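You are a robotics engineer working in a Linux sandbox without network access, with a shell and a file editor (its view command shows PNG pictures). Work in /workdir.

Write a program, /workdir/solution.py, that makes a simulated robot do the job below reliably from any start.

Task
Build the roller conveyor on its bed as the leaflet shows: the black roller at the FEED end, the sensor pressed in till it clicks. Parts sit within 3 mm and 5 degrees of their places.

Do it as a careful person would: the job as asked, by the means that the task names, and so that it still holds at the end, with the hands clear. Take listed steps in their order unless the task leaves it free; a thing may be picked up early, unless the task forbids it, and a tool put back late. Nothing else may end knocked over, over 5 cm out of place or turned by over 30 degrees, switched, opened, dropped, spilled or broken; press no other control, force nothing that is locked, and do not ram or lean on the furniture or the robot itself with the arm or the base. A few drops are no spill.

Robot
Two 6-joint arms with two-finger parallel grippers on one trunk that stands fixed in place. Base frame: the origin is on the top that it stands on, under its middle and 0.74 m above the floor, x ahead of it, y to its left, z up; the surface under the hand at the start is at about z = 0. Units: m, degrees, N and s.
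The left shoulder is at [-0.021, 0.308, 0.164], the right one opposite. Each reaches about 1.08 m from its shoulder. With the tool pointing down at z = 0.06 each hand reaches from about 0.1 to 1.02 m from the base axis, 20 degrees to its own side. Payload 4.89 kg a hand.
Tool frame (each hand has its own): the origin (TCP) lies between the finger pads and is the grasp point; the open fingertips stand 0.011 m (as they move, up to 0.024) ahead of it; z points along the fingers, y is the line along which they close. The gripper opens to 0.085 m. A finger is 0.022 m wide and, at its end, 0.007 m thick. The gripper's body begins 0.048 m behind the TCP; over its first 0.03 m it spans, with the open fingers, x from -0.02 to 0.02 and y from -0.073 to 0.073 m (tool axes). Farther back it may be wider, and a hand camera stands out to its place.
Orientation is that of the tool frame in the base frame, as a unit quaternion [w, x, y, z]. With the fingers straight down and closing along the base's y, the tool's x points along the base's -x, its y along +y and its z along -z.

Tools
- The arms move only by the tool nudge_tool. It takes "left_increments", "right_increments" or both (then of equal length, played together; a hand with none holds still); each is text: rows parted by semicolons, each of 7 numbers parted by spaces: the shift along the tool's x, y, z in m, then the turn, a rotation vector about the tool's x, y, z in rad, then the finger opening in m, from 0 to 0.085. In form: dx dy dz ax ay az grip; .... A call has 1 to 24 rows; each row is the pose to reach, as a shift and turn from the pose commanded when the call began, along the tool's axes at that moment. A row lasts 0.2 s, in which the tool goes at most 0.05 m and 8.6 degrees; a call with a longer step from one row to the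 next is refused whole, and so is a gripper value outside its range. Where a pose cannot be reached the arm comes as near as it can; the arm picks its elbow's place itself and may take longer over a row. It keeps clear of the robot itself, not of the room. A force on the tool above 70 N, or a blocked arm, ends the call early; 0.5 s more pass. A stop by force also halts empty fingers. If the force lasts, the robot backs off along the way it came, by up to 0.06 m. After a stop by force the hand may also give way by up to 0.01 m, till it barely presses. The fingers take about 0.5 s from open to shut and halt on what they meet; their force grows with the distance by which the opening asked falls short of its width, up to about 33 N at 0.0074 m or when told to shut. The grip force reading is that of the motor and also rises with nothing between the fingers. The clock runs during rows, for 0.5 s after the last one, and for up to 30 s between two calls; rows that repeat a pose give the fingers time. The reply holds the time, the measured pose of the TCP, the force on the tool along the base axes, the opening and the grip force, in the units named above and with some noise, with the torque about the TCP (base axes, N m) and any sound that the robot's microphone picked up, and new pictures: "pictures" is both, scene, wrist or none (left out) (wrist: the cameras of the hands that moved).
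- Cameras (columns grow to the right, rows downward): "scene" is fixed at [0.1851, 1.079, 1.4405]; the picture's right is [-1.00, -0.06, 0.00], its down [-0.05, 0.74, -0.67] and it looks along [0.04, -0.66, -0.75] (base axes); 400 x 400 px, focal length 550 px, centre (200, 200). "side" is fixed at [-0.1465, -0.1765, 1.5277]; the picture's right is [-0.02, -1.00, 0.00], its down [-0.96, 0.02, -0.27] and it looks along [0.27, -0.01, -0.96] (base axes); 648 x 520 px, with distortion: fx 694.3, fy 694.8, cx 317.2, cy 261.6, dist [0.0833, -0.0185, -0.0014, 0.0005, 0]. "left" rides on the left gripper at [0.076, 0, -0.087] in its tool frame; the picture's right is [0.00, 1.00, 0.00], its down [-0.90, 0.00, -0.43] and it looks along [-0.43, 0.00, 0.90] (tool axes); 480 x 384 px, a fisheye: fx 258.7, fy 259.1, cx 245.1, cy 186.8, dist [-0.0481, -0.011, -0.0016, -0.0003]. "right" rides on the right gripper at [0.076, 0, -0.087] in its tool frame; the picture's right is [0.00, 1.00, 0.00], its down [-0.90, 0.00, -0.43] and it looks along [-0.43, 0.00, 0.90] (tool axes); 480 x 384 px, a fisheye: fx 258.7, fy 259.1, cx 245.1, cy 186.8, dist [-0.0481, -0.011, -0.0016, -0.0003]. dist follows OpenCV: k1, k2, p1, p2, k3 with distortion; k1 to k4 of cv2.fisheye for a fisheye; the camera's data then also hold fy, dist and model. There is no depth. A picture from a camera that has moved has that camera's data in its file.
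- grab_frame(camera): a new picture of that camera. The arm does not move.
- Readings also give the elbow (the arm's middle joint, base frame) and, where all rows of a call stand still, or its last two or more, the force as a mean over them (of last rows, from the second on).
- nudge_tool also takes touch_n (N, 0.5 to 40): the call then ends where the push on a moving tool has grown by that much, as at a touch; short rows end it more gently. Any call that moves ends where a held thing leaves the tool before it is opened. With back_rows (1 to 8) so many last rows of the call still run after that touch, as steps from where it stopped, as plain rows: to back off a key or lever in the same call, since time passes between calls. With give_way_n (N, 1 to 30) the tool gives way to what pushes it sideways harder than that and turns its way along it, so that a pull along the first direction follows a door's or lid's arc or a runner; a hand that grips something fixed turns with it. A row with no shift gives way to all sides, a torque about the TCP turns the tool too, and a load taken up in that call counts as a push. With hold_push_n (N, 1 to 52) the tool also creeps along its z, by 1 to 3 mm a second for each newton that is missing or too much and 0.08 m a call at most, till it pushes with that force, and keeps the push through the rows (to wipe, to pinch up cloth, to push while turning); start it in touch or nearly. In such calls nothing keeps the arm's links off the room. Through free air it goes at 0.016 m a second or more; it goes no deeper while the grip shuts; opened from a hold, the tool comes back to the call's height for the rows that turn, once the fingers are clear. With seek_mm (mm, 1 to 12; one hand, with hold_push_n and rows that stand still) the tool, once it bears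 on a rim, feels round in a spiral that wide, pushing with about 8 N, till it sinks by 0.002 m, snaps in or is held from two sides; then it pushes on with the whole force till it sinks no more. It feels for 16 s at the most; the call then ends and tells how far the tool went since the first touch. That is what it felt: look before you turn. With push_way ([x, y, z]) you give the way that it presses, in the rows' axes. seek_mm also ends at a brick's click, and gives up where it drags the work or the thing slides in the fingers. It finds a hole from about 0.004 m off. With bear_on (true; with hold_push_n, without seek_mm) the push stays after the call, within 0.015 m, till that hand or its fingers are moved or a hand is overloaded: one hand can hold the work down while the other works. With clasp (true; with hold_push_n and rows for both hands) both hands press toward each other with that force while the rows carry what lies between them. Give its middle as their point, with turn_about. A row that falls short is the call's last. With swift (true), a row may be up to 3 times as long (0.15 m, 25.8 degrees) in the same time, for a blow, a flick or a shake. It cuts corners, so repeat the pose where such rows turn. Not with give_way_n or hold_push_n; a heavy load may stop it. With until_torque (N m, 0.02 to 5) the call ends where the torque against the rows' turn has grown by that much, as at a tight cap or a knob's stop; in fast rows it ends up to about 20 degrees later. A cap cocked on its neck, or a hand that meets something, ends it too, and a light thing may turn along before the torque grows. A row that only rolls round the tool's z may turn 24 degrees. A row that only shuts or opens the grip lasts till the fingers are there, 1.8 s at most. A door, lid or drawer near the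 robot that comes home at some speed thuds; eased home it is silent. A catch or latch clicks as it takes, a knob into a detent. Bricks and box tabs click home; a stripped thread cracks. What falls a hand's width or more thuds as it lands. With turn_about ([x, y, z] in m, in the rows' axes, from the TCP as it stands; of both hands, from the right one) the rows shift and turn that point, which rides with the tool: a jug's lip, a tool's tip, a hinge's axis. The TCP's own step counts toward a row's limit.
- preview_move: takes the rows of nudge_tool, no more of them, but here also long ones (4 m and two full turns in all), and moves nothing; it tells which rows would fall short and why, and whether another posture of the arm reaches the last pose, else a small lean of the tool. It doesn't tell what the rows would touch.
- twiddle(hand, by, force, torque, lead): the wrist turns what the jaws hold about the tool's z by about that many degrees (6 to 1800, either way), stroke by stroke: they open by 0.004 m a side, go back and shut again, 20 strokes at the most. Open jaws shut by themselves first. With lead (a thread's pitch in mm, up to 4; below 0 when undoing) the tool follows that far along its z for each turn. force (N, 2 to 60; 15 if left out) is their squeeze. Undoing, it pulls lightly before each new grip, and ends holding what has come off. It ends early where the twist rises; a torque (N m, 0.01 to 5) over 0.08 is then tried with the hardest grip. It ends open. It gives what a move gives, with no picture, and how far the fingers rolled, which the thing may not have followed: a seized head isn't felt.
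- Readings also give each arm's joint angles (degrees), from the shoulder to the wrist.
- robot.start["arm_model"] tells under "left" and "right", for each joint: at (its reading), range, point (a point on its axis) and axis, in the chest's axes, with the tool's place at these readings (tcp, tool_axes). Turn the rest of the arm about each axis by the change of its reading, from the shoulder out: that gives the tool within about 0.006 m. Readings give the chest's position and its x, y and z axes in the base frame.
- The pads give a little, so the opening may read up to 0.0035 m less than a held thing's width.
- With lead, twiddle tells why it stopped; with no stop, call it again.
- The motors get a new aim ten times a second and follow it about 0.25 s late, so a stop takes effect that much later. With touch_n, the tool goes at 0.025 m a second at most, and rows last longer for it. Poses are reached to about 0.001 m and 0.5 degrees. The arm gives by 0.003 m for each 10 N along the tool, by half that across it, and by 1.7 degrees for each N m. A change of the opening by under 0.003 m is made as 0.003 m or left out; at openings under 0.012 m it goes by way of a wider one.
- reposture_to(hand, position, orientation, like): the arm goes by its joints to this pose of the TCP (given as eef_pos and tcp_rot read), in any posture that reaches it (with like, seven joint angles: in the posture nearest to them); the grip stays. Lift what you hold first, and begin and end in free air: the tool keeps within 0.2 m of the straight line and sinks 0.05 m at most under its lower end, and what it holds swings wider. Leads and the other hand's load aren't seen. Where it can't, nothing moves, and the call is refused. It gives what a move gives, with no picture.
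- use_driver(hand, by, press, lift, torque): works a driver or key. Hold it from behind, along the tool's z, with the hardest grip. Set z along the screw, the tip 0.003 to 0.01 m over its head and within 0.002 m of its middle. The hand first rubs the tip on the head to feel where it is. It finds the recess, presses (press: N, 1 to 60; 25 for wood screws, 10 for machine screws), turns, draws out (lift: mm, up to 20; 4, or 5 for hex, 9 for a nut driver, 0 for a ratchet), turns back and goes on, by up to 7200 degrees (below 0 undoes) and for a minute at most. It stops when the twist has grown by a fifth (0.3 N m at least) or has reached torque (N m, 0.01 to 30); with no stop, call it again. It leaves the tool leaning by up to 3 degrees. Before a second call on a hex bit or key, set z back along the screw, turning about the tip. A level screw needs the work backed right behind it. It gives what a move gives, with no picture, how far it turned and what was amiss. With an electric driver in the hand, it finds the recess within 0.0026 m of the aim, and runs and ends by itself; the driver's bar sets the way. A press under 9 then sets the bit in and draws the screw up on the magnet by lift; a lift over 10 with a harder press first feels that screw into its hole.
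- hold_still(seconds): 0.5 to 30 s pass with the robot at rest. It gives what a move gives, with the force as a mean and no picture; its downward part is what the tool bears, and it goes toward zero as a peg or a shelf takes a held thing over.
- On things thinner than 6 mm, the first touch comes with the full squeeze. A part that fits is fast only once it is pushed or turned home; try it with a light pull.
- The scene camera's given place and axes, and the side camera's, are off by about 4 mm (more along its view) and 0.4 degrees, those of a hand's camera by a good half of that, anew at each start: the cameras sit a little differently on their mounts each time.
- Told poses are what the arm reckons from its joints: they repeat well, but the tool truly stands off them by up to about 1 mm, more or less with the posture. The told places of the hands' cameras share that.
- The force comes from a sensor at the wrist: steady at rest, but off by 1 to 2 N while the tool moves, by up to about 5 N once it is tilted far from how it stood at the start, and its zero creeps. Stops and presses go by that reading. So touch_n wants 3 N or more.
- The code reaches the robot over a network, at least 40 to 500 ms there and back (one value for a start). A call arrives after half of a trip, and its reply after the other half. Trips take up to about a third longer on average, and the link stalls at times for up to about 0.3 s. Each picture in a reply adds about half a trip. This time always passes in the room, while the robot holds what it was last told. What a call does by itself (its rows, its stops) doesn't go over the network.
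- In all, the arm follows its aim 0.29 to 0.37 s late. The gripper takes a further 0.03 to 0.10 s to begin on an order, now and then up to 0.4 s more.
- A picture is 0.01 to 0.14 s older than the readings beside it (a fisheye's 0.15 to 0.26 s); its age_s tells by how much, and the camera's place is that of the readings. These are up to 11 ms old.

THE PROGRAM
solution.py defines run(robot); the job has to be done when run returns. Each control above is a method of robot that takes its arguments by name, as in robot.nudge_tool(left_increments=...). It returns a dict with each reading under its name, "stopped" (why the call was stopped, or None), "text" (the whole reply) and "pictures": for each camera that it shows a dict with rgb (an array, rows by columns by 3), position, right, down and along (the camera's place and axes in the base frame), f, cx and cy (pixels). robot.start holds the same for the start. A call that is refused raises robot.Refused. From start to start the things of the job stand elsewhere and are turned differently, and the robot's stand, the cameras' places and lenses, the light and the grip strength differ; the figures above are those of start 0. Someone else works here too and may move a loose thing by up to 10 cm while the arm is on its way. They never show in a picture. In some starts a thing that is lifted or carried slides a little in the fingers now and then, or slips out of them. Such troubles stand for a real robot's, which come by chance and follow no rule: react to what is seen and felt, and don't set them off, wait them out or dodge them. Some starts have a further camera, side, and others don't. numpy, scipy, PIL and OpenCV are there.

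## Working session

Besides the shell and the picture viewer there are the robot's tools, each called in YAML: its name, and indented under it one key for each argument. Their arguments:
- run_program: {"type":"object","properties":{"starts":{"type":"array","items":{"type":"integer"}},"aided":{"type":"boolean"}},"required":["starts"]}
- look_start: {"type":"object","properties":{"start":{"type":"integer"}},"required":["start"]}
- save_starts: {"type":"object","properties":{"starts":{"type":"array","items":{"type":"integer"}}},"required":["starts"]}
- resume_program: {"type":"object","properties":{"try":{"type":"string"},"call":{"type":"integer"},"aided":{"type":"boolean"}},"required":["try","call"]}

Start 0 reads:
time_s: 0.0
left_eef_pos: [0.4725, -0.0459, 0.2655]
left_tcp_rot: [0.0, 0.0, 1.0, 0.0]
left_ft_force: [0.0, 0.0, 0.0]
left_wrist_torque: [0.0, 0.0, 0.0]
left_grip_width: 0.0853
left_finger_force: 0.1
left_joint angles: [36.1, 16.5, 0.0, 82.8, 99.4, 90.0, 36.0]
left_elbow: [0.1531, 0.3429, 0.571]
right_eef_pos: [0.4087, -0.5413, 0.3165]
right_tcp_rot: [0.001, 0.0, 1.0, 0.0]
right_ft_force: [0.0, 0.0, 0.0]
right_wrist_torque: [0.0, 0.0, 0.0]
right_grip_width: 0.0853
right_finger_force: 0.1
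right_joint angles: [-40.6, -20.4, 0.0, 111.0, 90.6, 90.0, -40.6]
right_elbow: [-0.0479, -0.318, 0.562]
chest position: [-0.0001, -0.0001, 0.1641]
chest axes: [[1.0, 0.0004, 0.0], [-0.0004, 1.0, 0.0], [0.0, 0.0, 1.0]]
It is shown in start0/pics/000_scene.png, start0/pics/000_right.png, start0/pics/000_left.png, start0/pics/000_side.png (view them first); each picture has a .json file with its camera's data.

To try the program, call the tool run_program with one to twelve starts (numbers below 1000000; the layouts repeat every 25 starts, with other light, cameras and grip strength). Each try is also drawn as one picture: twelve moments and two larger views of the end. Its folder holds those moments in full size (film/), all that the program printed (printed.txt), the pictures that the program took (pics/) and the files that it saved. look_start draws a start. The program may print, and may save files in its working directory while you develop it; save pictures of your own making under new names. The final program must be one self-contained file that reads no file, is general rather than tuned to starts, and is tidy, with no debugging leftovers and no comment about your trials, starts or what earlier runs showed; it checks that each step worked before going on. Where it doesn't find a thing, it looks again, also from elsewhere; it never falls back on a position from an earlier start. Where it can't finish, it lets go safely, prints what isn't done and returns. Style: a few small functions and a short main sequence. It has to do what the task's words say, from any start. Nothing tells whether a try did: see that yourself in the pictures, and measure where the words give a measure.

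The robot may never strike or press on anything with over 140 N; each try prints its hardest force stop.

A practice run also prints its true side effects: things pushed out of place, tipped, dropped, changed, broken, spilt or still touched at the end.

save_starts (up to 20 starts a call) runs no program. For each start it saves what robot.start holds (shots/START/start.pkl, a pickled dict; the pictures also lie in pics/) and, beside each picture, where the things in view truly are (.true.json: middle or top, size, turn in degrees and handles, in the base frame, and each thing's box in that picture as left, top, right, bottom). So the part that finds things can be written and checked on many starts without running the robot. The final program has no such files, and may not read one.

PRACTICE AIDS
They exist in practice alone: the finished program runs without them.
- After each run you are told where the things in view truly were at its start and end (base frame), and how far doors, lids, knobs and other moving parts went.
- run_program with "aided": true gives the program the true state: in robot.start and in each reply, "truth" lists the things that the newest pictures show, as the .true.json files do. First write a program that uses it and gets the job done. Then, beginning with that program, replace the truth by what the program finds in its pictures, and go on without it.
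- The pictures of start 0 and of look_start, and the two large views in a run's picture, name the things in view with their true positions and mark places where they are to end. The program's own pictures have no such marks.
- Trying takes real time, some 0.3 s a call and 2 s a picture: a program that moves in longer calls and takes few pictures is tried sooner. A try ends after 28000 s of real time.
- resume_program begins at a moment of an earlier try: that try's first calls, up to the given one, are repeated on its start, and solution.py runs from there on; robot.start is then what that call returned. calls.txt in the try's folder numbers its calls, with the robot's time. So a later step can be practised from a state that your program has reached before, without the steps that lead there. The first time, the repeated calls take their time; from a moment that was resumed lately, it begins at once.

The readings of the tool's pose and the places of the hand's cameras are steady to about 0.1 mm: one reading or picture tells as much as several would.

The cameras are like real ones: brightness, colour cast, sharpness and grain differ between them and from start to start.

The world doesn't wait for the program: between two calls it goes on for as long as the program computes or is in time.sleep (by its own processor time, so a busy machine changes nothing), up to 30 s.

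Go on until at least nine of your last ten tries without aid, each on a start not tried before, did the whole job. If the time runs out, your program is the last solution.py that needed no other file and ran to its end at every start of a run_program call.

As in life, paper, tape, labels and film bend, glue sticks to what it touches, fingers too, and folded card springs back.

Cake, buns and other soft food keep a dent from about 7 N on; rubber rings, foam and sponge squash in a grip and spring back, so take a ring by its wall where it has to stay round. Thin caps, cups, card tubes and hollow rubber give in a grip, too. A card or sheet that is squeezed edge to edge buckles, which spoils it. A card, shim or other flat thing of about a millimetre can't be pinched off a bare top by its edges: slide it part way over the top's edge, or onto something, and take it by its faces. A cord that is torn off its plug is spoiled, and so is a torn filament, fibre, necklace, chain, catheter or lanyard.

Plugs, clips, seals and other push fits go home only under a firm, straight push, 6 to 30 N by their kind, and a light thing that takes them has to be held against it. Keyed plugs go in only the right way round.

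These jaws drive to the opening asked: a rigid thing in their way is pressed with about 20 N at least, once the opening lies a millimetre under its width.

```bash
cd /workdir; ls -laR . | head -50; for f in start0/pics/*.json; do echo $f; cat $f; echo; done; nproc; free -g; python3 -c "import numpy, scipy, cv2, PIL; print(numpy.__version__, scipy.__version__, cv2.__version__, PIL.__version__)"; python3 --version
```

```text
.:
total 16
drwxr-xr-x  4 agent agent 4096 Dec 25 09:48 .
drwxr-xr-x 22 root  root  4096 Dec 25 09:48 ..
drwxr-xr-x  2 agent agent 4096 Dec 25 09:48 pics
drwxr-xr-x  3 agent agent 4096 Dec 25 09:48 start0

./pics:
total 8
drwxr-xr-x 2 agent agent 4096 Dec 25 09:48 .
drwxr-xr-x 4 agent agent 4096 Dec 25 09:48 ..

./start0:
total 12
drwxr-xr-x 3 agent agent 4096 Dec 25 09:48 .
drwxr-xr-x 4 agent agent 4096 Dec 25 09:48 ..
drwxr-xr-x 2 agent agent 4096 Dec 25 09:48 pics

./start0/pics:
total 1292
drwxr-xr-x 2 agent agent   4096 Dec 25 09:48 .
drwxr-xr-x 3 agent agent   4096 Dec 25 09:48 ..
-rw-r--r-- 1 agent agent    275 Jan  1  1970 000_left.json
-rw-r--r-- 1 agent agent 255200 Jan  1  1970 000_left.png
-rw-r--r-- 1 agent agent    276 Jan  1  1970 000_right.json
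-rw-r--r-- 1 agent agent 297712 Jan  1  1970 000_right.png
-rw-r--r-- 1 agent agent    198 Jan  1  1970 000_scene.json
-rw-r--r-- 1 agent agent 279800 Jan  1  1970 000_scene.png
-rw-r--r-- 1 agent agent    280 Jan  1  1970 000_side.json
-rw-r--r-- 1 agent agent 457183 Jan  1  1970 000_side.png
start0/pics/000_left.json
{"position": [0.3968, -0.0461, 0.3528], "right": [-0.0003, 1.0, -0.001], "down": [0.9034, 0.0007, 0.4289], "along": [0.4289, -0.0007, -0.9034], "f": 258.7, "cx": 245.1, "cy": 186.8, "fy": 259.1, "dist": [-0.0481, -0.011, -0.0016, -0.0003], "model": "fisheye", "age_s": 0.208}
start0/pics/000_right.json
{"position": [0.3323, -0.5417, 0.4033], "right": [-0.0008, 1.0, -0.0007], "down": [0.9029, 0.0011, 0.4299], "along": [0.4299, -0.0003, -0.9029], "f": 258.7, "cx": 245.1, "cy": 186.8, "fy": 259.1, "dist": [-0.0481, -0.011, -0.0016, -0.0003], "model": "fisheye", "age_s": 0.201}
start0/pics/000_scene.json
{"position": [0.1851, 1.079, 1.4405], "right": [-0.9979, -0.0644, 0.0], "down": [-0.0481, 0.7448, -0.6656], "along": [0.0429, -0.6642, -0.7463], "f": 549.5, "cx": 200.0, "cy": 200.0, "age_s": 0.099}
start0/pics/000_side.json
{"position": [-0.1465, -0.1765, 1.5277], "right": [-0.0207, -0.9998, 0.0], "down": [-0.9624, 0.0199, -0.2709], "along": [0.2709, -0.0056, -0.9626], "f": 694.3, "cx": 317.2, "cy": 261.6, "fy": 694.8, "dist": [0.0833, -0.0185, -0.0014, 0.0005, 0], "model": "radial", "age_s": 0.089}
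2
               total        used        free      shared  buff/cache   available
Mem:               3           0           3           0           0           3
Swap:              0           0           0
2.3.5 1.16.1 4.12.0 12.3.0
Python 3.13.15
```

View /workdir/start0/pics/000_scene.png

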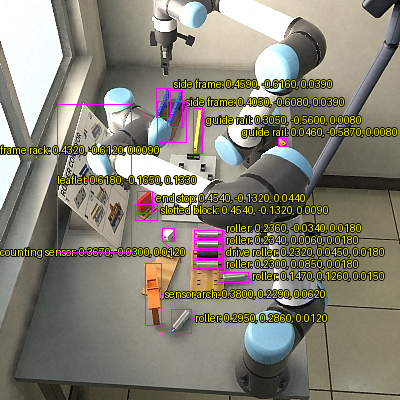

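View /workdir/start0/pics/000_side.png

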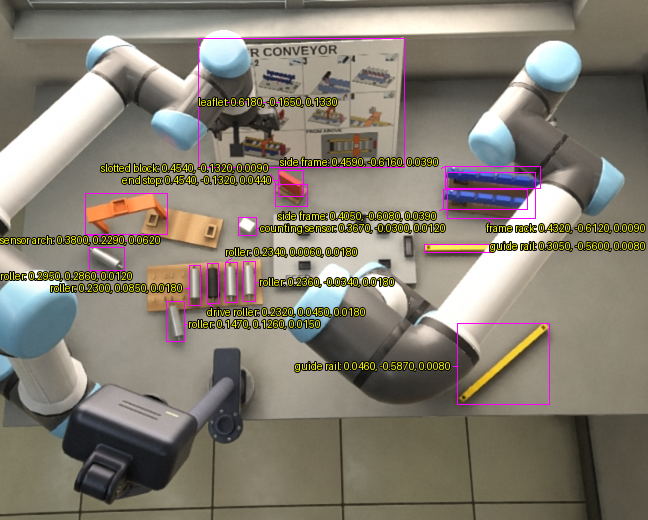

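View /workdir/start0/pics/000_left.png

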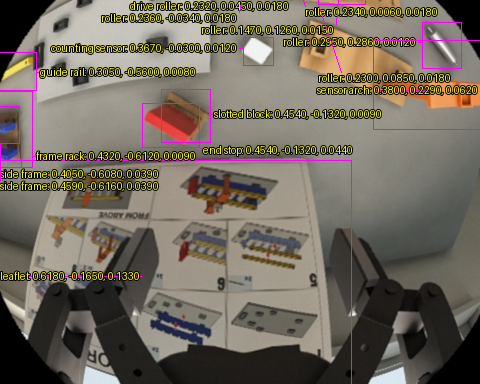

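View /workdir/start0/pics/000_right.png

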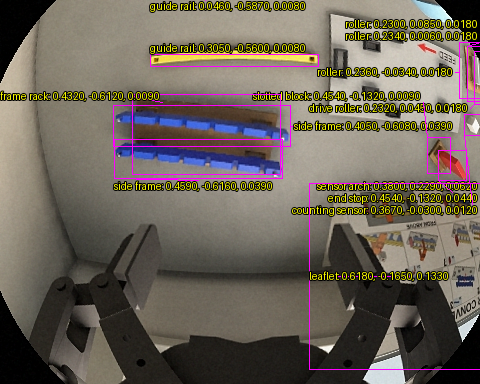

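save_starts:
  starts: [0,1,2,3,4,5,6,7,8,9,10,11,12]

```text
shots/0: start.pkl, pics/000_scene.true.json, pics/000_right.true.json, pics/000_left.true.json, pics/000_side.true.json
shots/1: start.pkl, pics/000_scene.true.json, pics/000_right.true.json, pics/000_left.true.json, pics/000_side.true.json
shots/2: start.pkl, pics/000_scene.true.json, pics/000_right.true.json, pics/000_left.true.json, pics/000_side.true.json
shots/3: start.pkl, pics/000_scene.true.json, pics/000_right.true.json, pics/000_left.true.json, pics/000_side.true.json
shots/4: start.pkl, pics/000_scene.true.json, pics/000_right.true.json, pics/000_left.true.json, pics/000_side.true.json
shots/5: start.pkl, pics/000_scene.true.json, pics/000_right.true.json, pics/000_left.true.json, pics/000_side.true.json
shots/6: start.pkl, pics/000_scene.true.json, pics/000_right.true.json, pics/000_left.true.json, pics/000_side.true.json
shots/7: start.pkl, pics/000_scene.true.json, pics/000_right.true.json, pics/000_left.true.json, pics/000_side.true.json
shots/8: start.pkl, pics/000_scene.true.json, pics/000_right.true.json, pics/000_left.true.json, pics/000_side.true.json
shots/9: start.pkl, pics/000_scene.true.json, pics/000_right.true.json, pics/000_left.true.json, pics/000_side.true.json
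shots/10: start.pkl, pics/000_scene.true.json, pics/000_right.true.json, pics/000_left.true.json, pics/000_side.true.json
shots/11: start.pkl, pics/000_scene.true.json, pics/000_right.true.json, pics/000_left.true.json, pics/000_side.true.json
shots/12: start.pkl, pics/000_scene.true.json, pics/000_right.true.json, pics/000_left.true.json, pics/000_side.true.json
```

```bash
cd /workdir; ls -R shots/0; cat shots/0/pics/000_side.true.json; python3 -c "
import pickle
d=pickle.load(open('shots/0/start.pkl','rb'))
for k,v in d.items():
    if k=='pictures':
        for c,p in v.items(): print(c,{kk:(vv if kk!='rgb' else vv.shape) for kk,vv in p.items()})
    else: print(k,v)
"
```

```text
shots/0:
pics
start.pkl

shots/0/pics:
000_left.json
000_left.png
000_left.true.json
000_right.json
000_right.png
000_right.true.json
000_scene.json
000_scene.png
000_scene.true.json
000_side.json
000_side.png
000_side.true.json
{"time_s": 0.0, "things": [{"name": "side frame", "centre": [0.405, -0.608, 0.039], "size": [0.256, 0.01, 0.062], "yaw": -99.0, "tilt": 0, "foot_top_z": [0.008, 0.07], "box": [443, 189, 527, 209]}, {"name": "guide rail", "centre": [0.046, -0.587, 0.008], "size": [0.252, 0.012, 0.016], "yaw": -51.0, "tilt": 0, "foot_top_z": [0.0, 0.016], "box": [457, 323, 549, 404]}, {"name": "side frame", "centre": [0.459, -0.616, 0.039], "size": [0.256, 0.01, 0.062], "yaw": -99.0, "tilt": 0, "foot_top_z": [0.008, 0.07], "box": [445, 166, 540, 188]}, {"name": "guide rail", "centre": [0.305, -0.56, 0.008], "size": [0.252, 0.012, 0.016], "yaw": -91.0, "tilt": 0, "foot_top_z": [0.0, 0.016], "box": [424, 244, 489, 252]}, {"name": "drive roller", "centre": [0.232, 0.045, 0.018], "size": [0.024, 0.09, 0.024], "yaw": -87.0, "tilt": 3, "foot_top_z": [0.005, 0.031], "box": [207, 263, 218,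 303]}, {"name": "roller", "centre": [0.234, 0.006, 0.018], "size": [0.024, 0.09, 0.024], "yaw": -87.0, "tilt": 3, "foot_top_z": [0.005, 0.031], "box": [225, 262, 237, 302]}, {"name": "roller", "centre": [0.236, -0.034, 0.018], "size": [0.024, 0.09, 0.024], "yaw": -87.0, "tilt": 3, "foot_top_z": [0.005, 0.031], "box": [243, 261, 255, 301]}, {"name": "roller", "centre": [0.295, 0.286, 0.012], "size": [0.024, 0.09, 0.024], "yaw": -31.0, "tilt": 0, "foot_top_z": [0.0, 0.024], "box": [89, 247, 124, 270]}, {"name": "roller", "centre": [0.147, 0.126, 0.015], "size": [0.024, 0.09, 0.024], "yaw": 103.0, "tilt": 6, "foot_top_z": [-0.001, 0.032], "box": [166, 301, 184, 341]}, {"name": "roller", "centre": [0.23, 0.085, 0.018], "size": [0.024, 0.09, 0.024], "yaw": -87.0, "tilt": 3, "foot_top_z": [0.005, 0.031], "box": [189, 265, 200, 305]}, {"name": "sensor arch", "centre": [0.38, 0.229, 0.062], "size": [0.032, 0.146, 0.116], "yaw": 12.0, "tilt": 3, "foot_top_z": [0.0, 0.124], "box": [85, 193, 167, 234]}, {"name": "end stop", "centre": [0.454, -0.132, 0.044], "size": [0.012, 0.056, 0.072], "yaw": -34.0, "tilt": 0, "foot_top_z": [0.008, 0.08], "box": [278, 170, 303, 196]}, {"name": "counting sensor", "centre": [0.367, -0.03, 0.012], "size": [0.024, 0.024, 0.03], "yaw": 36.0, "tilt": 90, "foot_top_z": [0.0, 0.024], "box": [238, 217, 256, 235]}, {"name": "leaflet", "centre": [0.618, -0.165, 0.133], "size": [0.42, 0.193, 0.265], "yaw": -88.0, "tilt": 0, "foot_top_z": [0.0, 0.265], "box": [198, 38, 404, 167]}, {"name": "slotted block", "centre": [0.454, -0.132, 0.009], "size": [0.044, 0.064, 0.018], "yaw": -34.0, "tilt": 0, "foot_top_z": [0.0, 0.018], "box": [275, 184, 307, 206]}, {"name": "frame rack", "centre": [0.432, -0.612, 0.009], "size": [0.23, 0.1, 0.018], "yaw": -99.0, "tilt": 0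, "foot_top_z": [0.0, 0.018], "box": [447, 172, 535, 218]}]}stopped None
text time_s: 0.0
left_eef_pos: [0.4725, -0.0459, 0.2655]
left_tcp_rot: [0.0, 0.0, 1.0, 0.0]
left_ft_force: [0.0, 0.0, 0.0]
left_wrist_torque: [0.0, 0.0, 0.0]
left_grip_width: 0.0853
left_finger_force: 0.1
left_joint angles: [36.1, 16.5, 0.0, 82.8, 99.4, 90.0, 36.0]
left_elbow: [0.1531, 0.3429, 0.571]
right_eef_pos: [0.4087, -0.5413, 0.3165]
right_tcp_rot: [0.001, 0.0, 1.0, 0.0]
right_ft_force: [0.0, 0.0, 0.0]
right_wrist_torque: [0.0, 0.0, 0.0]
right_grip_width: 0.0853
right_finger_force: 0.1
right_joint angles: [-40.6, -20.4, 0.0, 111.0, 90.6, 90.0, -40.6]
right_elbow: [-0.0479, -0.318, 0.562]
chest position: [-0.0001, -0.0001, 0.1641]
chest axes: [[1.0, 0.0004, 0.0], [-0.0004, 1.0, 0.0], [0.0, 0.0, 1.0]]
time_s 0.0
left_eef_pos [0.4725, -0.0459, 0.2655]
left_tcp_rot [0.0, 0.0, 1.0, 0.0]
left_ft_force [0.0, 0.0, 0.0]
left_wrist_torque [0.0, 0.0, 0.0]
left_grip_width 0.0853
left_finger_force 0.1
left_joint angles [36.1, 16.5, 0.0, 82.8, 99.4, 90.0, 36.0]
left_elbow [0.1531, 0.3429, 0.571]
right_eef_pos [0.4087, -0.5413, 0.3165]
right_tcp_rot [0.001, 0.0, 1.0, 0.0]
right_ft_force [0.0, 0.0, 0.0]
right_wrist_torque [0.0, 0.0, 0.0]
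right_grip_width 0.0853
right_finger_force 0.1
right_joint angles [-40.6, -20.4, 0.0, 111.0, 90.6, 90.0, -40.6]
right_elbow [-0.0479, -0.318, 0.562]
chest position [-0.0001, -0.0001, 0.1641]
chest axes [[1.0, 0.0004, 0.0], [-0.0004, 1.0, 0.0], [0.0, 0.0, 1.0]]
scene {'position': array([0.1851, 1.079 , 1.4405]), 'right': array([-0.9979, -0.0644,  0.    ]), 'down': array([-0.0481,  0.7448, -0.6656]), 'along': array([ 0.0429, -0.6642, -0.7463]), 'f': 549.5, 'cx': 200.0, 'cy': 200.0, 'age_s': 0.099, 'rgb': (400, 400, 3)}
right {'position': array([ 0.3323, -0.5417,  0.4033]), 'right': array([-8.e-04,  1.e+00, -7.e-04]), 'down': array([0.9029, 0.0011, 0.4299]), 'along': array([ 4.299e-01, -3.000e-04, -9.029e-01]), 'f': 258.7, 'cx': 245.1, 'cy': 186.8, 'fy': 259.1, 'dist': array([-0.0481, -0.011 , -0.0016, -0.0003]), 'model': 'fisheye', 'age_s': 0.201, 'rgb': (384, 480, 3)}
left {'position': array([ 0.3968, -0.0461,  0.3528]), 'right': array([-3.e-04,  1.e+00, -1.e-03]), 'down': array([9.034e-01, 7.000e-04, 4.289e-01]), 'along': array([ 4.289e-01, -7.000e-04, -9.034e-01]), 'f': 258.7, 'cx': 245.1, 'cy': 186.8, 'fy': 259.1, 'dist': array([-0.0481, -0.011 , -0.0016, -0.0003]), 'model': 'fisheye', 'age_s': 0.208, 'rgb': (384, 480, 3)}
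side {'position': array([-0.1465, -0.1765,  1.5277]), 'right': array([-0.0207, -0.9998,  0.    ]), 'down': array([-0.9624,  0.0199, -0.2709]), 'along': array([ 0.2709, -0.0056, -0.9626]), 'f': 694.3, 'cx': 317.2, 'cy': 261.6, 'fy': 694.8, 'dist': array([ 0.0833, -0.0185, -0.0014,  0.0005,  0.    ]), 'model': 'radial', 'age_s': 0.089, 'rgb': (520, 648, 3)}
arm_model {'left': {'at': [36.06, 16.53, 0.0, 82.84, 99.38, 89.99, 36.04], 'range': [[-170.0, 170.0], [-95.0, 112.0], [0.0, 0.0], [2.0, 164.0], [-66.0, 273.0], [-170.0, 170.0], [-175.0, 175.0]], 'point': [[0.06, 0.42, 0.0], [-0.0212, 0.3084, 0.0], [-0.0212, 0.3084, 0.0], [0.1536, 0.3432, 0.4075], [0.4663, 0.1155, 0.3437], [0.3916, 0.0129, 0.3437], [0.4724, -0.046, 0.2437]], 'axis': [[0.0, 0.0, -1.0], [0.5886, 0.8084, 0.0], [0.0, 0.0, 0.0], [0.5886, 0.8084, 0.0], [-0.5886, -0.8084, 0.0], [0.8084, -0.5886, 0.0002], [0.0, 0.0003, 1.0]], 'slides': [False, False, False, False, False, False, False], 'tcp': [0.4724, -0.0461, 0.1016], 'tool_axes': [[-1.0, 0.0003, 0.0], [0.0003, 1.0, -0.0003], [0.0, -0.0003, -1.0]]}, 'right': {'at': [-40.56, -20.43, 0.0, 110.98, 90.6, 89.96, -40.56], 'range': [[-170.0, 170.0], [-95.0, 112.0], [0.0, 0.0], [2.0, 164.0], [-66.0, 273.0], [-170.0, 170.0], [-175.0, 175.0]], 'point': [[0.06, -0.42, 0.0], [0.1497, -0.3152, 0.0], [0.1497, -0.3152, 0.0], [-0.0481, -0.3182, 0.3983], [0.2496, -0.5731, 0.3945], [0.3322, -0.4767, 0.3945], [0.4083, -0.5417, 0.2946]], 'axis': [[0.0, 0.0, 1.0], [0.6503, 0.7597, 0.0], [0.0, 0.0, 0.0], [0.6503, 0.7597, 0.0], [-0.6503, -0.7597, 0.0], [-0.7597, 0.6503, -0.0008], [0.0011, 0.0, -1.0]], 'slides': [False, False, False, False, False, False, False], 'tcp': [0.4085, -0.5417, 0.1526], 'tool_axes': [[-1.0, 0.0, -0.0011], [0.0, 1.0, 0.0], [0.0011, 0.0, -1.0]]}}
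```

save_starts:
  starts: [13,14,15,16,17,18,19,20,21,22,23,24]

```text
shots/13: start.pkl, pics/000_scene.true.json, pics/000_right.true.json, pics/000_left.true.json, pics/000_side.true.json
shots/14: start.pkl, pics/000_scene.true.json, pics/000_right.true.json, pics/000_left.true.json, pics/000_side.true.json
shots/15: start.pkl, pics/000_scene.true.json, pics/000_right.true.json, pics/000_left.true.json, pics/000_side.true.json
shots/16: start.pkl, pics/000_scene.true.json, pics/000_right.true.json, pics/000_left.true.json, pics/000_side.true.json
shots/17: start.pkl, pics/000_scene.true.json, pics/000_right.true.json, pics/000_left.true.json, pics/000_side.true.json
shots/18: start.pkl, pics/000_scene.true.json, pics/000_right.true.json, pics/000_left.true.json, pics/000_side.true.json
shots/19: start.pkl, pics/000_scene.true.json, pics/000_right.true.json, pics/000_left.true.json, pics/000_side.true.json
shots/20: start.pkl, pics/000_scene.true.json, pics/000_right.true.json, pics/000_left.true.json, pics/000_side.true.json
shots/21: start.pkl, pics/000_scene.true.json, pics/000_right.true.json, pics/000_left.true.json, pics/000_side.true.json
shots/22: start.pkl, pics/000_scene.true.json, pics/000_right.true.json, pics/000_left.true.json, pics/000_side.true.json
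shots/23: start.pkl, pics/000_scene.true.json, pics/000_right.true.json, pics/000_left.true.json, pics/000_side.true.json
shots/24: start.pkl, pics/000_scene.true.json, pics/000_right.true.json, pics/000_left.true.json, pics/000_side.true.json
```

```bash
cd /workdir; mkdir -p dev; cat > dev/mont.py <<'E'
import pickle, numpy as np, cv2
def mont(cam, ids, cols, out, scale=1):
    ims=[]
    for i in ids:
        d=pickle.load(open(f'shots/{i}/start.pkl','rb'))
        if cam not in d['pictures']: 
            print('no',cam,i); continue
        im=d['pictures'][cam]['rgb'][:,:,::-1].copy()
        im=cv2.resize(im,None,fx=scale,fy=scale,interpolation=cv2.INTER_CUBIC)
        cv2.putText(im,str(i),(5,25),0,0.9,(0,0,255),2)
        ims.append(im)
    h=max(i.shape[0] for i in ims); w=max(i.shape[1] for i in ims)
    rows=(len(ims)+cols-1)//cols
    M=np.zeros((h*rows,w*cols,3),np.uint8)
    for k,im in enumerate(ims):
        M[k//cols*h:k//cols*h+im.shape[0],k%cols*w:k%cols*w+im.shape[1]]=im
    cv2.imwrite(out,M)
if __name__=='__main__':
    mont('side',range(0,9),3,'dev/m1.png')
    mont('side',range(9,18),3,'dev/m2.png')
    mont('side',range(18,25),3,'dev/m3.png')
E
python3 dev/mont.py; python3 -c "
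import pickle
for i in range(25):
    d=pickle.load(open(f'shots/{i}/start.pkl','rb'))
    print(i,d['left_eef_pos'],d['right_eef_pos'],d['left_tcp_rot'],d['right_tcp_rot'],d['chest position'],d['chest axes'][0],[(c,p['rgb'].shape[:2],round(p['f']),p.get('model')) for c,p in d['pictures'].items()], d['pictures']['scene']['position'])
"
```

```text
0 [0.4725, -0.0459, 0.2655] [0.4087, -0.5413, 0.3165] [0.0, 0.0, 1.0, 0.0] [0.001, 0.0, 1.0, 0.0] [-0.0001, -0.0001, 0.1641] [1.0, 0.0004, 0.0] [('scene', (400, 400), 550, None), ('right', (384, 480), 259, 'fisheye'), ('left', (384, 480), 259, 'fisheye'), ('side', (520, 648), 694, 'radial')] [0.1851 1.079  1.4405]
1 [0.6487, 0.2965, 0.2517] [0.5159, -0.2196, 0.3146] [0.0, 0.0, 1.0, 0.0] [-0.002, 0.002, 1.0, 0.001] [0.0002, -0.0001, 0.164] [1.0, 0.0, 0.0] [('scene', (400, 400), 488, None), ('right', (384, 480), 259, 'fisheye'), ('left', (384, 480), 259, 'fisheye'), ('side', (520, 648), 694, 'radial')] [0.3592 1.0925 0.818 ]
2 [0.474, -0.0302, 0.2742] [0.4279, -0.5248, 0.2753] [0.0, -0.001, 1.0, 0.0] [-0.001, -0.002, 1.0, -0.001] [-0.0001, 0.0001, 0.164] [1.0, 0.0004, 0.0] [('scene', (400, 400), 375, None), ('right', (384, 480), 259, 'fisheye'), ('left', (384, 480), 259, 'fisheye'), ('side', (520, 648), 503, 'radial')] [0.7018 0.3838 0.8008]
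3 [0.5383, 0.1569, 0.2458] [0.5135, -0.2262, 0.3342] [0.0, 0.0, 1.0, 0.0] [-0.001, -0.001, 1.0, -0.001] [-0.0, 0.0001, 0.1641] [1.0, 0.0, 0.0] [('scene', (400, 400), 550, None), ('right', (384, 480), 259, 'fisheye'), ('left', (384, 480), 259, 'fisheye'), ('side', (520, 648), 694, 'radial')] [0.1372 1.1837 0.858 ]
4 [0.5168, 0.2183, 0.304] [0.6535, -0.2819, 0.2719] [0.0, 0.0, 1.0, 0.0] [0.001, 0.0, 1.0, 0.0] [-0.0, -0.0001, 0.164] [1.0, 0.0, 0.0] [('scene', (400, 400), 417, None), ('right', (384, 480), 259, 'fisheye'), ('left', (384, 480), 259, 'fisheye'), ('side', (520, 648), 561, 'radial')] [0.2313 0.9121 0.7677]
5 [0.5231, 0.2026, 0.2401] [0.5352, -0.1688, 0.2906] [0.0, 0.0, 1.0, 0.0] [0.0, 0.0, 1.0, 0.0] [0.0001, -0.0002, 0.1642] [1.0, 0.0, 0.0] [('scene', (400, 400), 550, None), ('right', (384, 480), 259, 'fisheye'), ('left', (384, 480), 259, 'fisheye'), ('side', (520, 648), 496, 'radial')] [0.5613 1.2969 1.3542]
6 [0.5291, 0.1869, 0.301] [0.6114, -0.2624, 0.2544] [0.0, 0.0, 1.0, -0.001] [0.0, 0.0, 1.0, 0.0] [0.0, -0.0001, 0.164] [1.0, 0.0, 0.0] [('scene', (400, 400), 550, None), ('right', (384, 480), 259, 'fisheye'), ('left', (384, 480), 259, 'fisheye'), ('side', (520, 648), 520, 'radial')] [0.4725 1.1837 1.4002]
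7 [0.486, 0.3672, 0.3279] [0.5559, -0.0759, 0.3061] [0.0, 0.0, 1.0, 0.0] [0.0, 0.001, 1.0, 0.0] [0.0001, 0.0001, 0.1642] [1.0, 0.0004, 0.0] [('scene', (400, 400), 461, None), ('right', (384, 480), 259, 'fisheye'), ('left', (384, 480), 259, 'fisheye'), ('side', (520, 648), 694, 'radial')] [0.1325 0.8903 0.7657]
8 [0.285, 0.889, 0.2646] [0.6533, -0.282, 0.2647] [0.0, 0.001, 1.0, 0.0] [0.0, 0.0, 1.0, 0.0] [-0.0002, -0.0, 0.1642] [1.0, 0.0, 0.0] [('scene', (400, 400), 426, None), ('right', (384, 480), 259, 'fisheye'), ('left', (384, 480), 259, 'fisheye'), ('side', (520, 648), 694, 'radial')] [0.4952 1.1512 0.8073]
9 [0.5548, 0.0802, 0.3294] [0.5983, -0.4479, 0.3431] [-0.001, 0.0, 1.0, -0.001] [0.0, 0.0, 1.0, 0.0] [-0.0002, -0.0002, 0.1642] [1.0, 0.0, 0.0] [('scene', (400, 400), 550, None), ('right', (384, 480), 259, 'fisheye'), ('left', (384, 480), 259, 'fisheye'), ('side', (520, 648), 655, 'radial')] [0.5422 1.0119 1.4208]
10 [0.5752, 0.3899, 0.2669] [0.5377, -0.1606, 0.2734] [0.0, -0.001, 1.0, 0.0] [0.0, 0.0, 1.0, 0.0] [0.0, 0.0, 0.164] [1.0, 0.0, 0.0] [('scene', (400, 400), 550, None), ('right', (384, 480), 259, 'fisheye'), ('left', (384, 480), 259, 'fisheye'), ('side', (520, 648), 476, 'radial')] [-0.4965  1.2625  1.2183]
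11 [0.2604, 0.7444, 0.2603] [0.6243, -0.1988, 0.3088] [0.0, 0.0, 1.0, 0.0] [-0.001, 0.0, 1.0, -0.001] [-0.0001, 0.0001, 0.1641] [1.0, 0.0, 0.0] [('scene', (400, 400), 155, None), ('right', (384, 480), 259, 'fisheye'), ('left', (384, 480), 259, 'fisheye'), ('side', (520, 648), 605, 'radial')] [-0.1046  0.0102  0.837 ]
12 [0.1793, 0.7822, 0.3237] [0.4745, 0.0112, 0.2583] [0.0, 0.0, 1.0, 0.0] [-0.001, 0.001, 1.0, 0.0] [-0.0001, 0.0001, 0.164] [1.0, 0.0, 0.0] [('scene', (400, 400), 395, None), ('right', (384, 480), 259, 'fisheye'), ('left', (384, 480), 259, 'fisheye'), ('side', (520, 648), 613, 'radial')] [0.5542 1.0425 0.7447]
13 [0.6382, 0.3103, 0.3209] [0.5082, -0.2382, 0.3224] [0.0, 0.0, 1.0, 0.0] [0.0, 0.0, 1.0, 0.0] [-0.0001, 0.0002, 0.1639] [1.0, 0.0, 0.0] [('scene', (400, 400), 363, None), ('right', (384, 480), 259, 'fisheye'), ('left', (384, 480), 259, 'fisheye'), ('side', (520, 648), 667, 'radial')] [ 0.0287 -0.5926  0.9649]
14 [0.3472, 0.8645, 0.2434] [0.5432, -0.1403, 0.3119] [0.001, 0.0, 1.0, 0.0] [0.0, 0.0, 1.0, 0.0] [-0.0, -0.0, 0.1641] [1.0, 0.0, 0.0] [('scene', (400, 400), 167, None), ('right', (384, 480), 259, 'fisheye'), ('left', (384, 480), 259, 'fisheye'), ('side', (520, 648), 630, 'radial')] [-0.1024  0.0087  0.8384]
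15 [0.3832, -0.0675, 0.2954] [0.3561, -0.5211, 0.2625] [0.0, 0.0, 1.0, 0.0] [0.001, -0.001, 1.0, -0.001] [-0.0002, -0.0, 0.1639] [1.0, 0.0004, 0.0] [('scene', (400, 400), 391, None), ('right', (384, 480), 259, 'fisheye'), ('left', (384, 480), 259, 'fisheye'), ('side', (520, 648), 484, 'radial')] [0.682  0.3914 0.8732]
16 [0.3526, 0.8533, 0.2979] [0.5393, -0.1544, 0.2916] [0.0, 0.0, 1.0, 0.0] [0.0, 0.0, 1.0, 0.0] [0.0, 0.0001, 0.1639] [1.0, 0.0, 0.0] [('scene', (400, 400), 189, None), ('right', (384, 480), 259, 'fisheye'), ('left', (384, 480), 259, 'fisheye'), ('side', (520, 648), 683, 'radial')] [-0.1042  0.0082  0.837 ]
17 [0.3298, 0.8663, 0.328] [0.6162, -0.0975, 0.2739] [-0.001, 0.0, 1.0, 0.0] [0.0, 0.0, 1.0, 0.0] [-0.0, 0.0, 0.164] [1.0, 0.0, 0.0] [('scene', (400, 400), 550, None), ('right', (384, 480), 259, 'fisheye'), ('left', (384, 480), 259, 'fisheye'), ('side', (520, 648), 694, 'radial')] [0.4295 1.7978 1.1662]
18 [0.4256, 0.4381, 0.2434] [0.4733, -0.0294, 0.2974] [0.002, -0.001, 1.0, 0.0] [-0.001, -0.001, 1.0, 0.0] [0.0001, 0.0, 0.1639] [1.0, 0.0, 0.0] [('scene', (400, 400), 467, None), ('right', (384, 480), 259, 'fisheye'), ('left', (384, 480), 259, 'fisheye'), ('side', (520, 648), 577, 'radial')] [0.1987 1.0563 1.1694]
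19 [0.1585, 0.7756, 0.3365] [0.3862, 0.0421, 0.342] [0.0, 0.0, 1.0, 0.0] [-0.001, 0.001, 1.0, 0.001] [-0.0, -0.0002, 0.1641] [1.0, 0.0, 0.0] [('scene', (400, 400), 466, None), ('right', (384, 480), 259, 'fisheye'), ('left', (384, 480), 259, 'fisheye'), ('side', (520, 648), 694, 'radial')] [0.4755 1.0801 0.7198]
20 [0.5508, 0.3702, 0.3343] [0.5955, -0.0887, 0.2638] [0.001, 0.0, 1.0, -0.001] [0.001, 0.001, 1.0, 0.0] [-0.0002, 0.0, 0.164] [1.0, 0.0, 0.0] [('scene', (400, 400), 550, None), ('right', (384, 480), 259, 'fisheye'), ('left', (384, 480), 259, 'fisheye'), ('side', (520, 648), 694, 'radial')] [-0.2145  1.0845  0.9462]
21 [0.2167, 0.7614, 0.2706] [0.5599, -0.0382, 0.2612] [0.0, 0.0, 1.0, 0.0] [0.001, 0.0, 1.0, 0.0] [-0.0, 0.0, 0.1641] [1.0, 0.0, 0.0] [('scene', (400, 400), 360, None), ('right', (384, 480), 259, 'fisheye'), ('left', (384, 480), 259, 'fisheye'), ('side', (520, 648), 690, 'radial')] [-0.1759 -0.023   1.1681]
22 [0.4899, 0.2738, 0.3192] [0.5571, -0.0651, 0.3059] [0.002, 0.0, 1.0, 0.0] [0.0, 0.0, 1.0, 0.001] [-0.0, 0.0001, 0.1639] [1.0, 0.0004, 0.0] [('scene', (400, 400), 450, None), ('right', (384, 480), 259, 'fisheye'), ('left', (384, 480), 259, 'fisheye'), ('side', (520, 648), 449, 'radial')] [-0.2773 -0.4955  1.2836]
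23 [0.5481, 0.1198, 0.2421] [0.5274, -0.4258, 0.2685] [0.0, -0.001, 1.0, 0.0] [0.001, 0.0, 1.0, -0.001] [-0.0, -0.0, 0.164] [1.0, 0.0004, 0.0] [('scene', (400, 400), 550, None), ('right', (384, 480), 259, 'fisheye'), ('left', (384, 480), 259, 'fisheye'), ('side', (520, 648), 694, 'radial')] [0.2754 1.2826 1.3086]
24 [0.6407, 0.3625, 0.2939] [0.5483, -0.1206, 0.2483] [0.0, 0.0, 1.0, 0.0] [0.0, 0.0, 1.0, 0.0] [-0.0001, 0.0001, 0.1641] [1.0, 0.0, 0.0] [('scene', (400, 400), 362, None), ('right', (384, 480), 259, 'fisheye'), ('left', (384, 480), 259, 'fisheye'), ('side', (520, 648), 575, 'radial')] [ 0.2993 -0.5584  0.9692]
```

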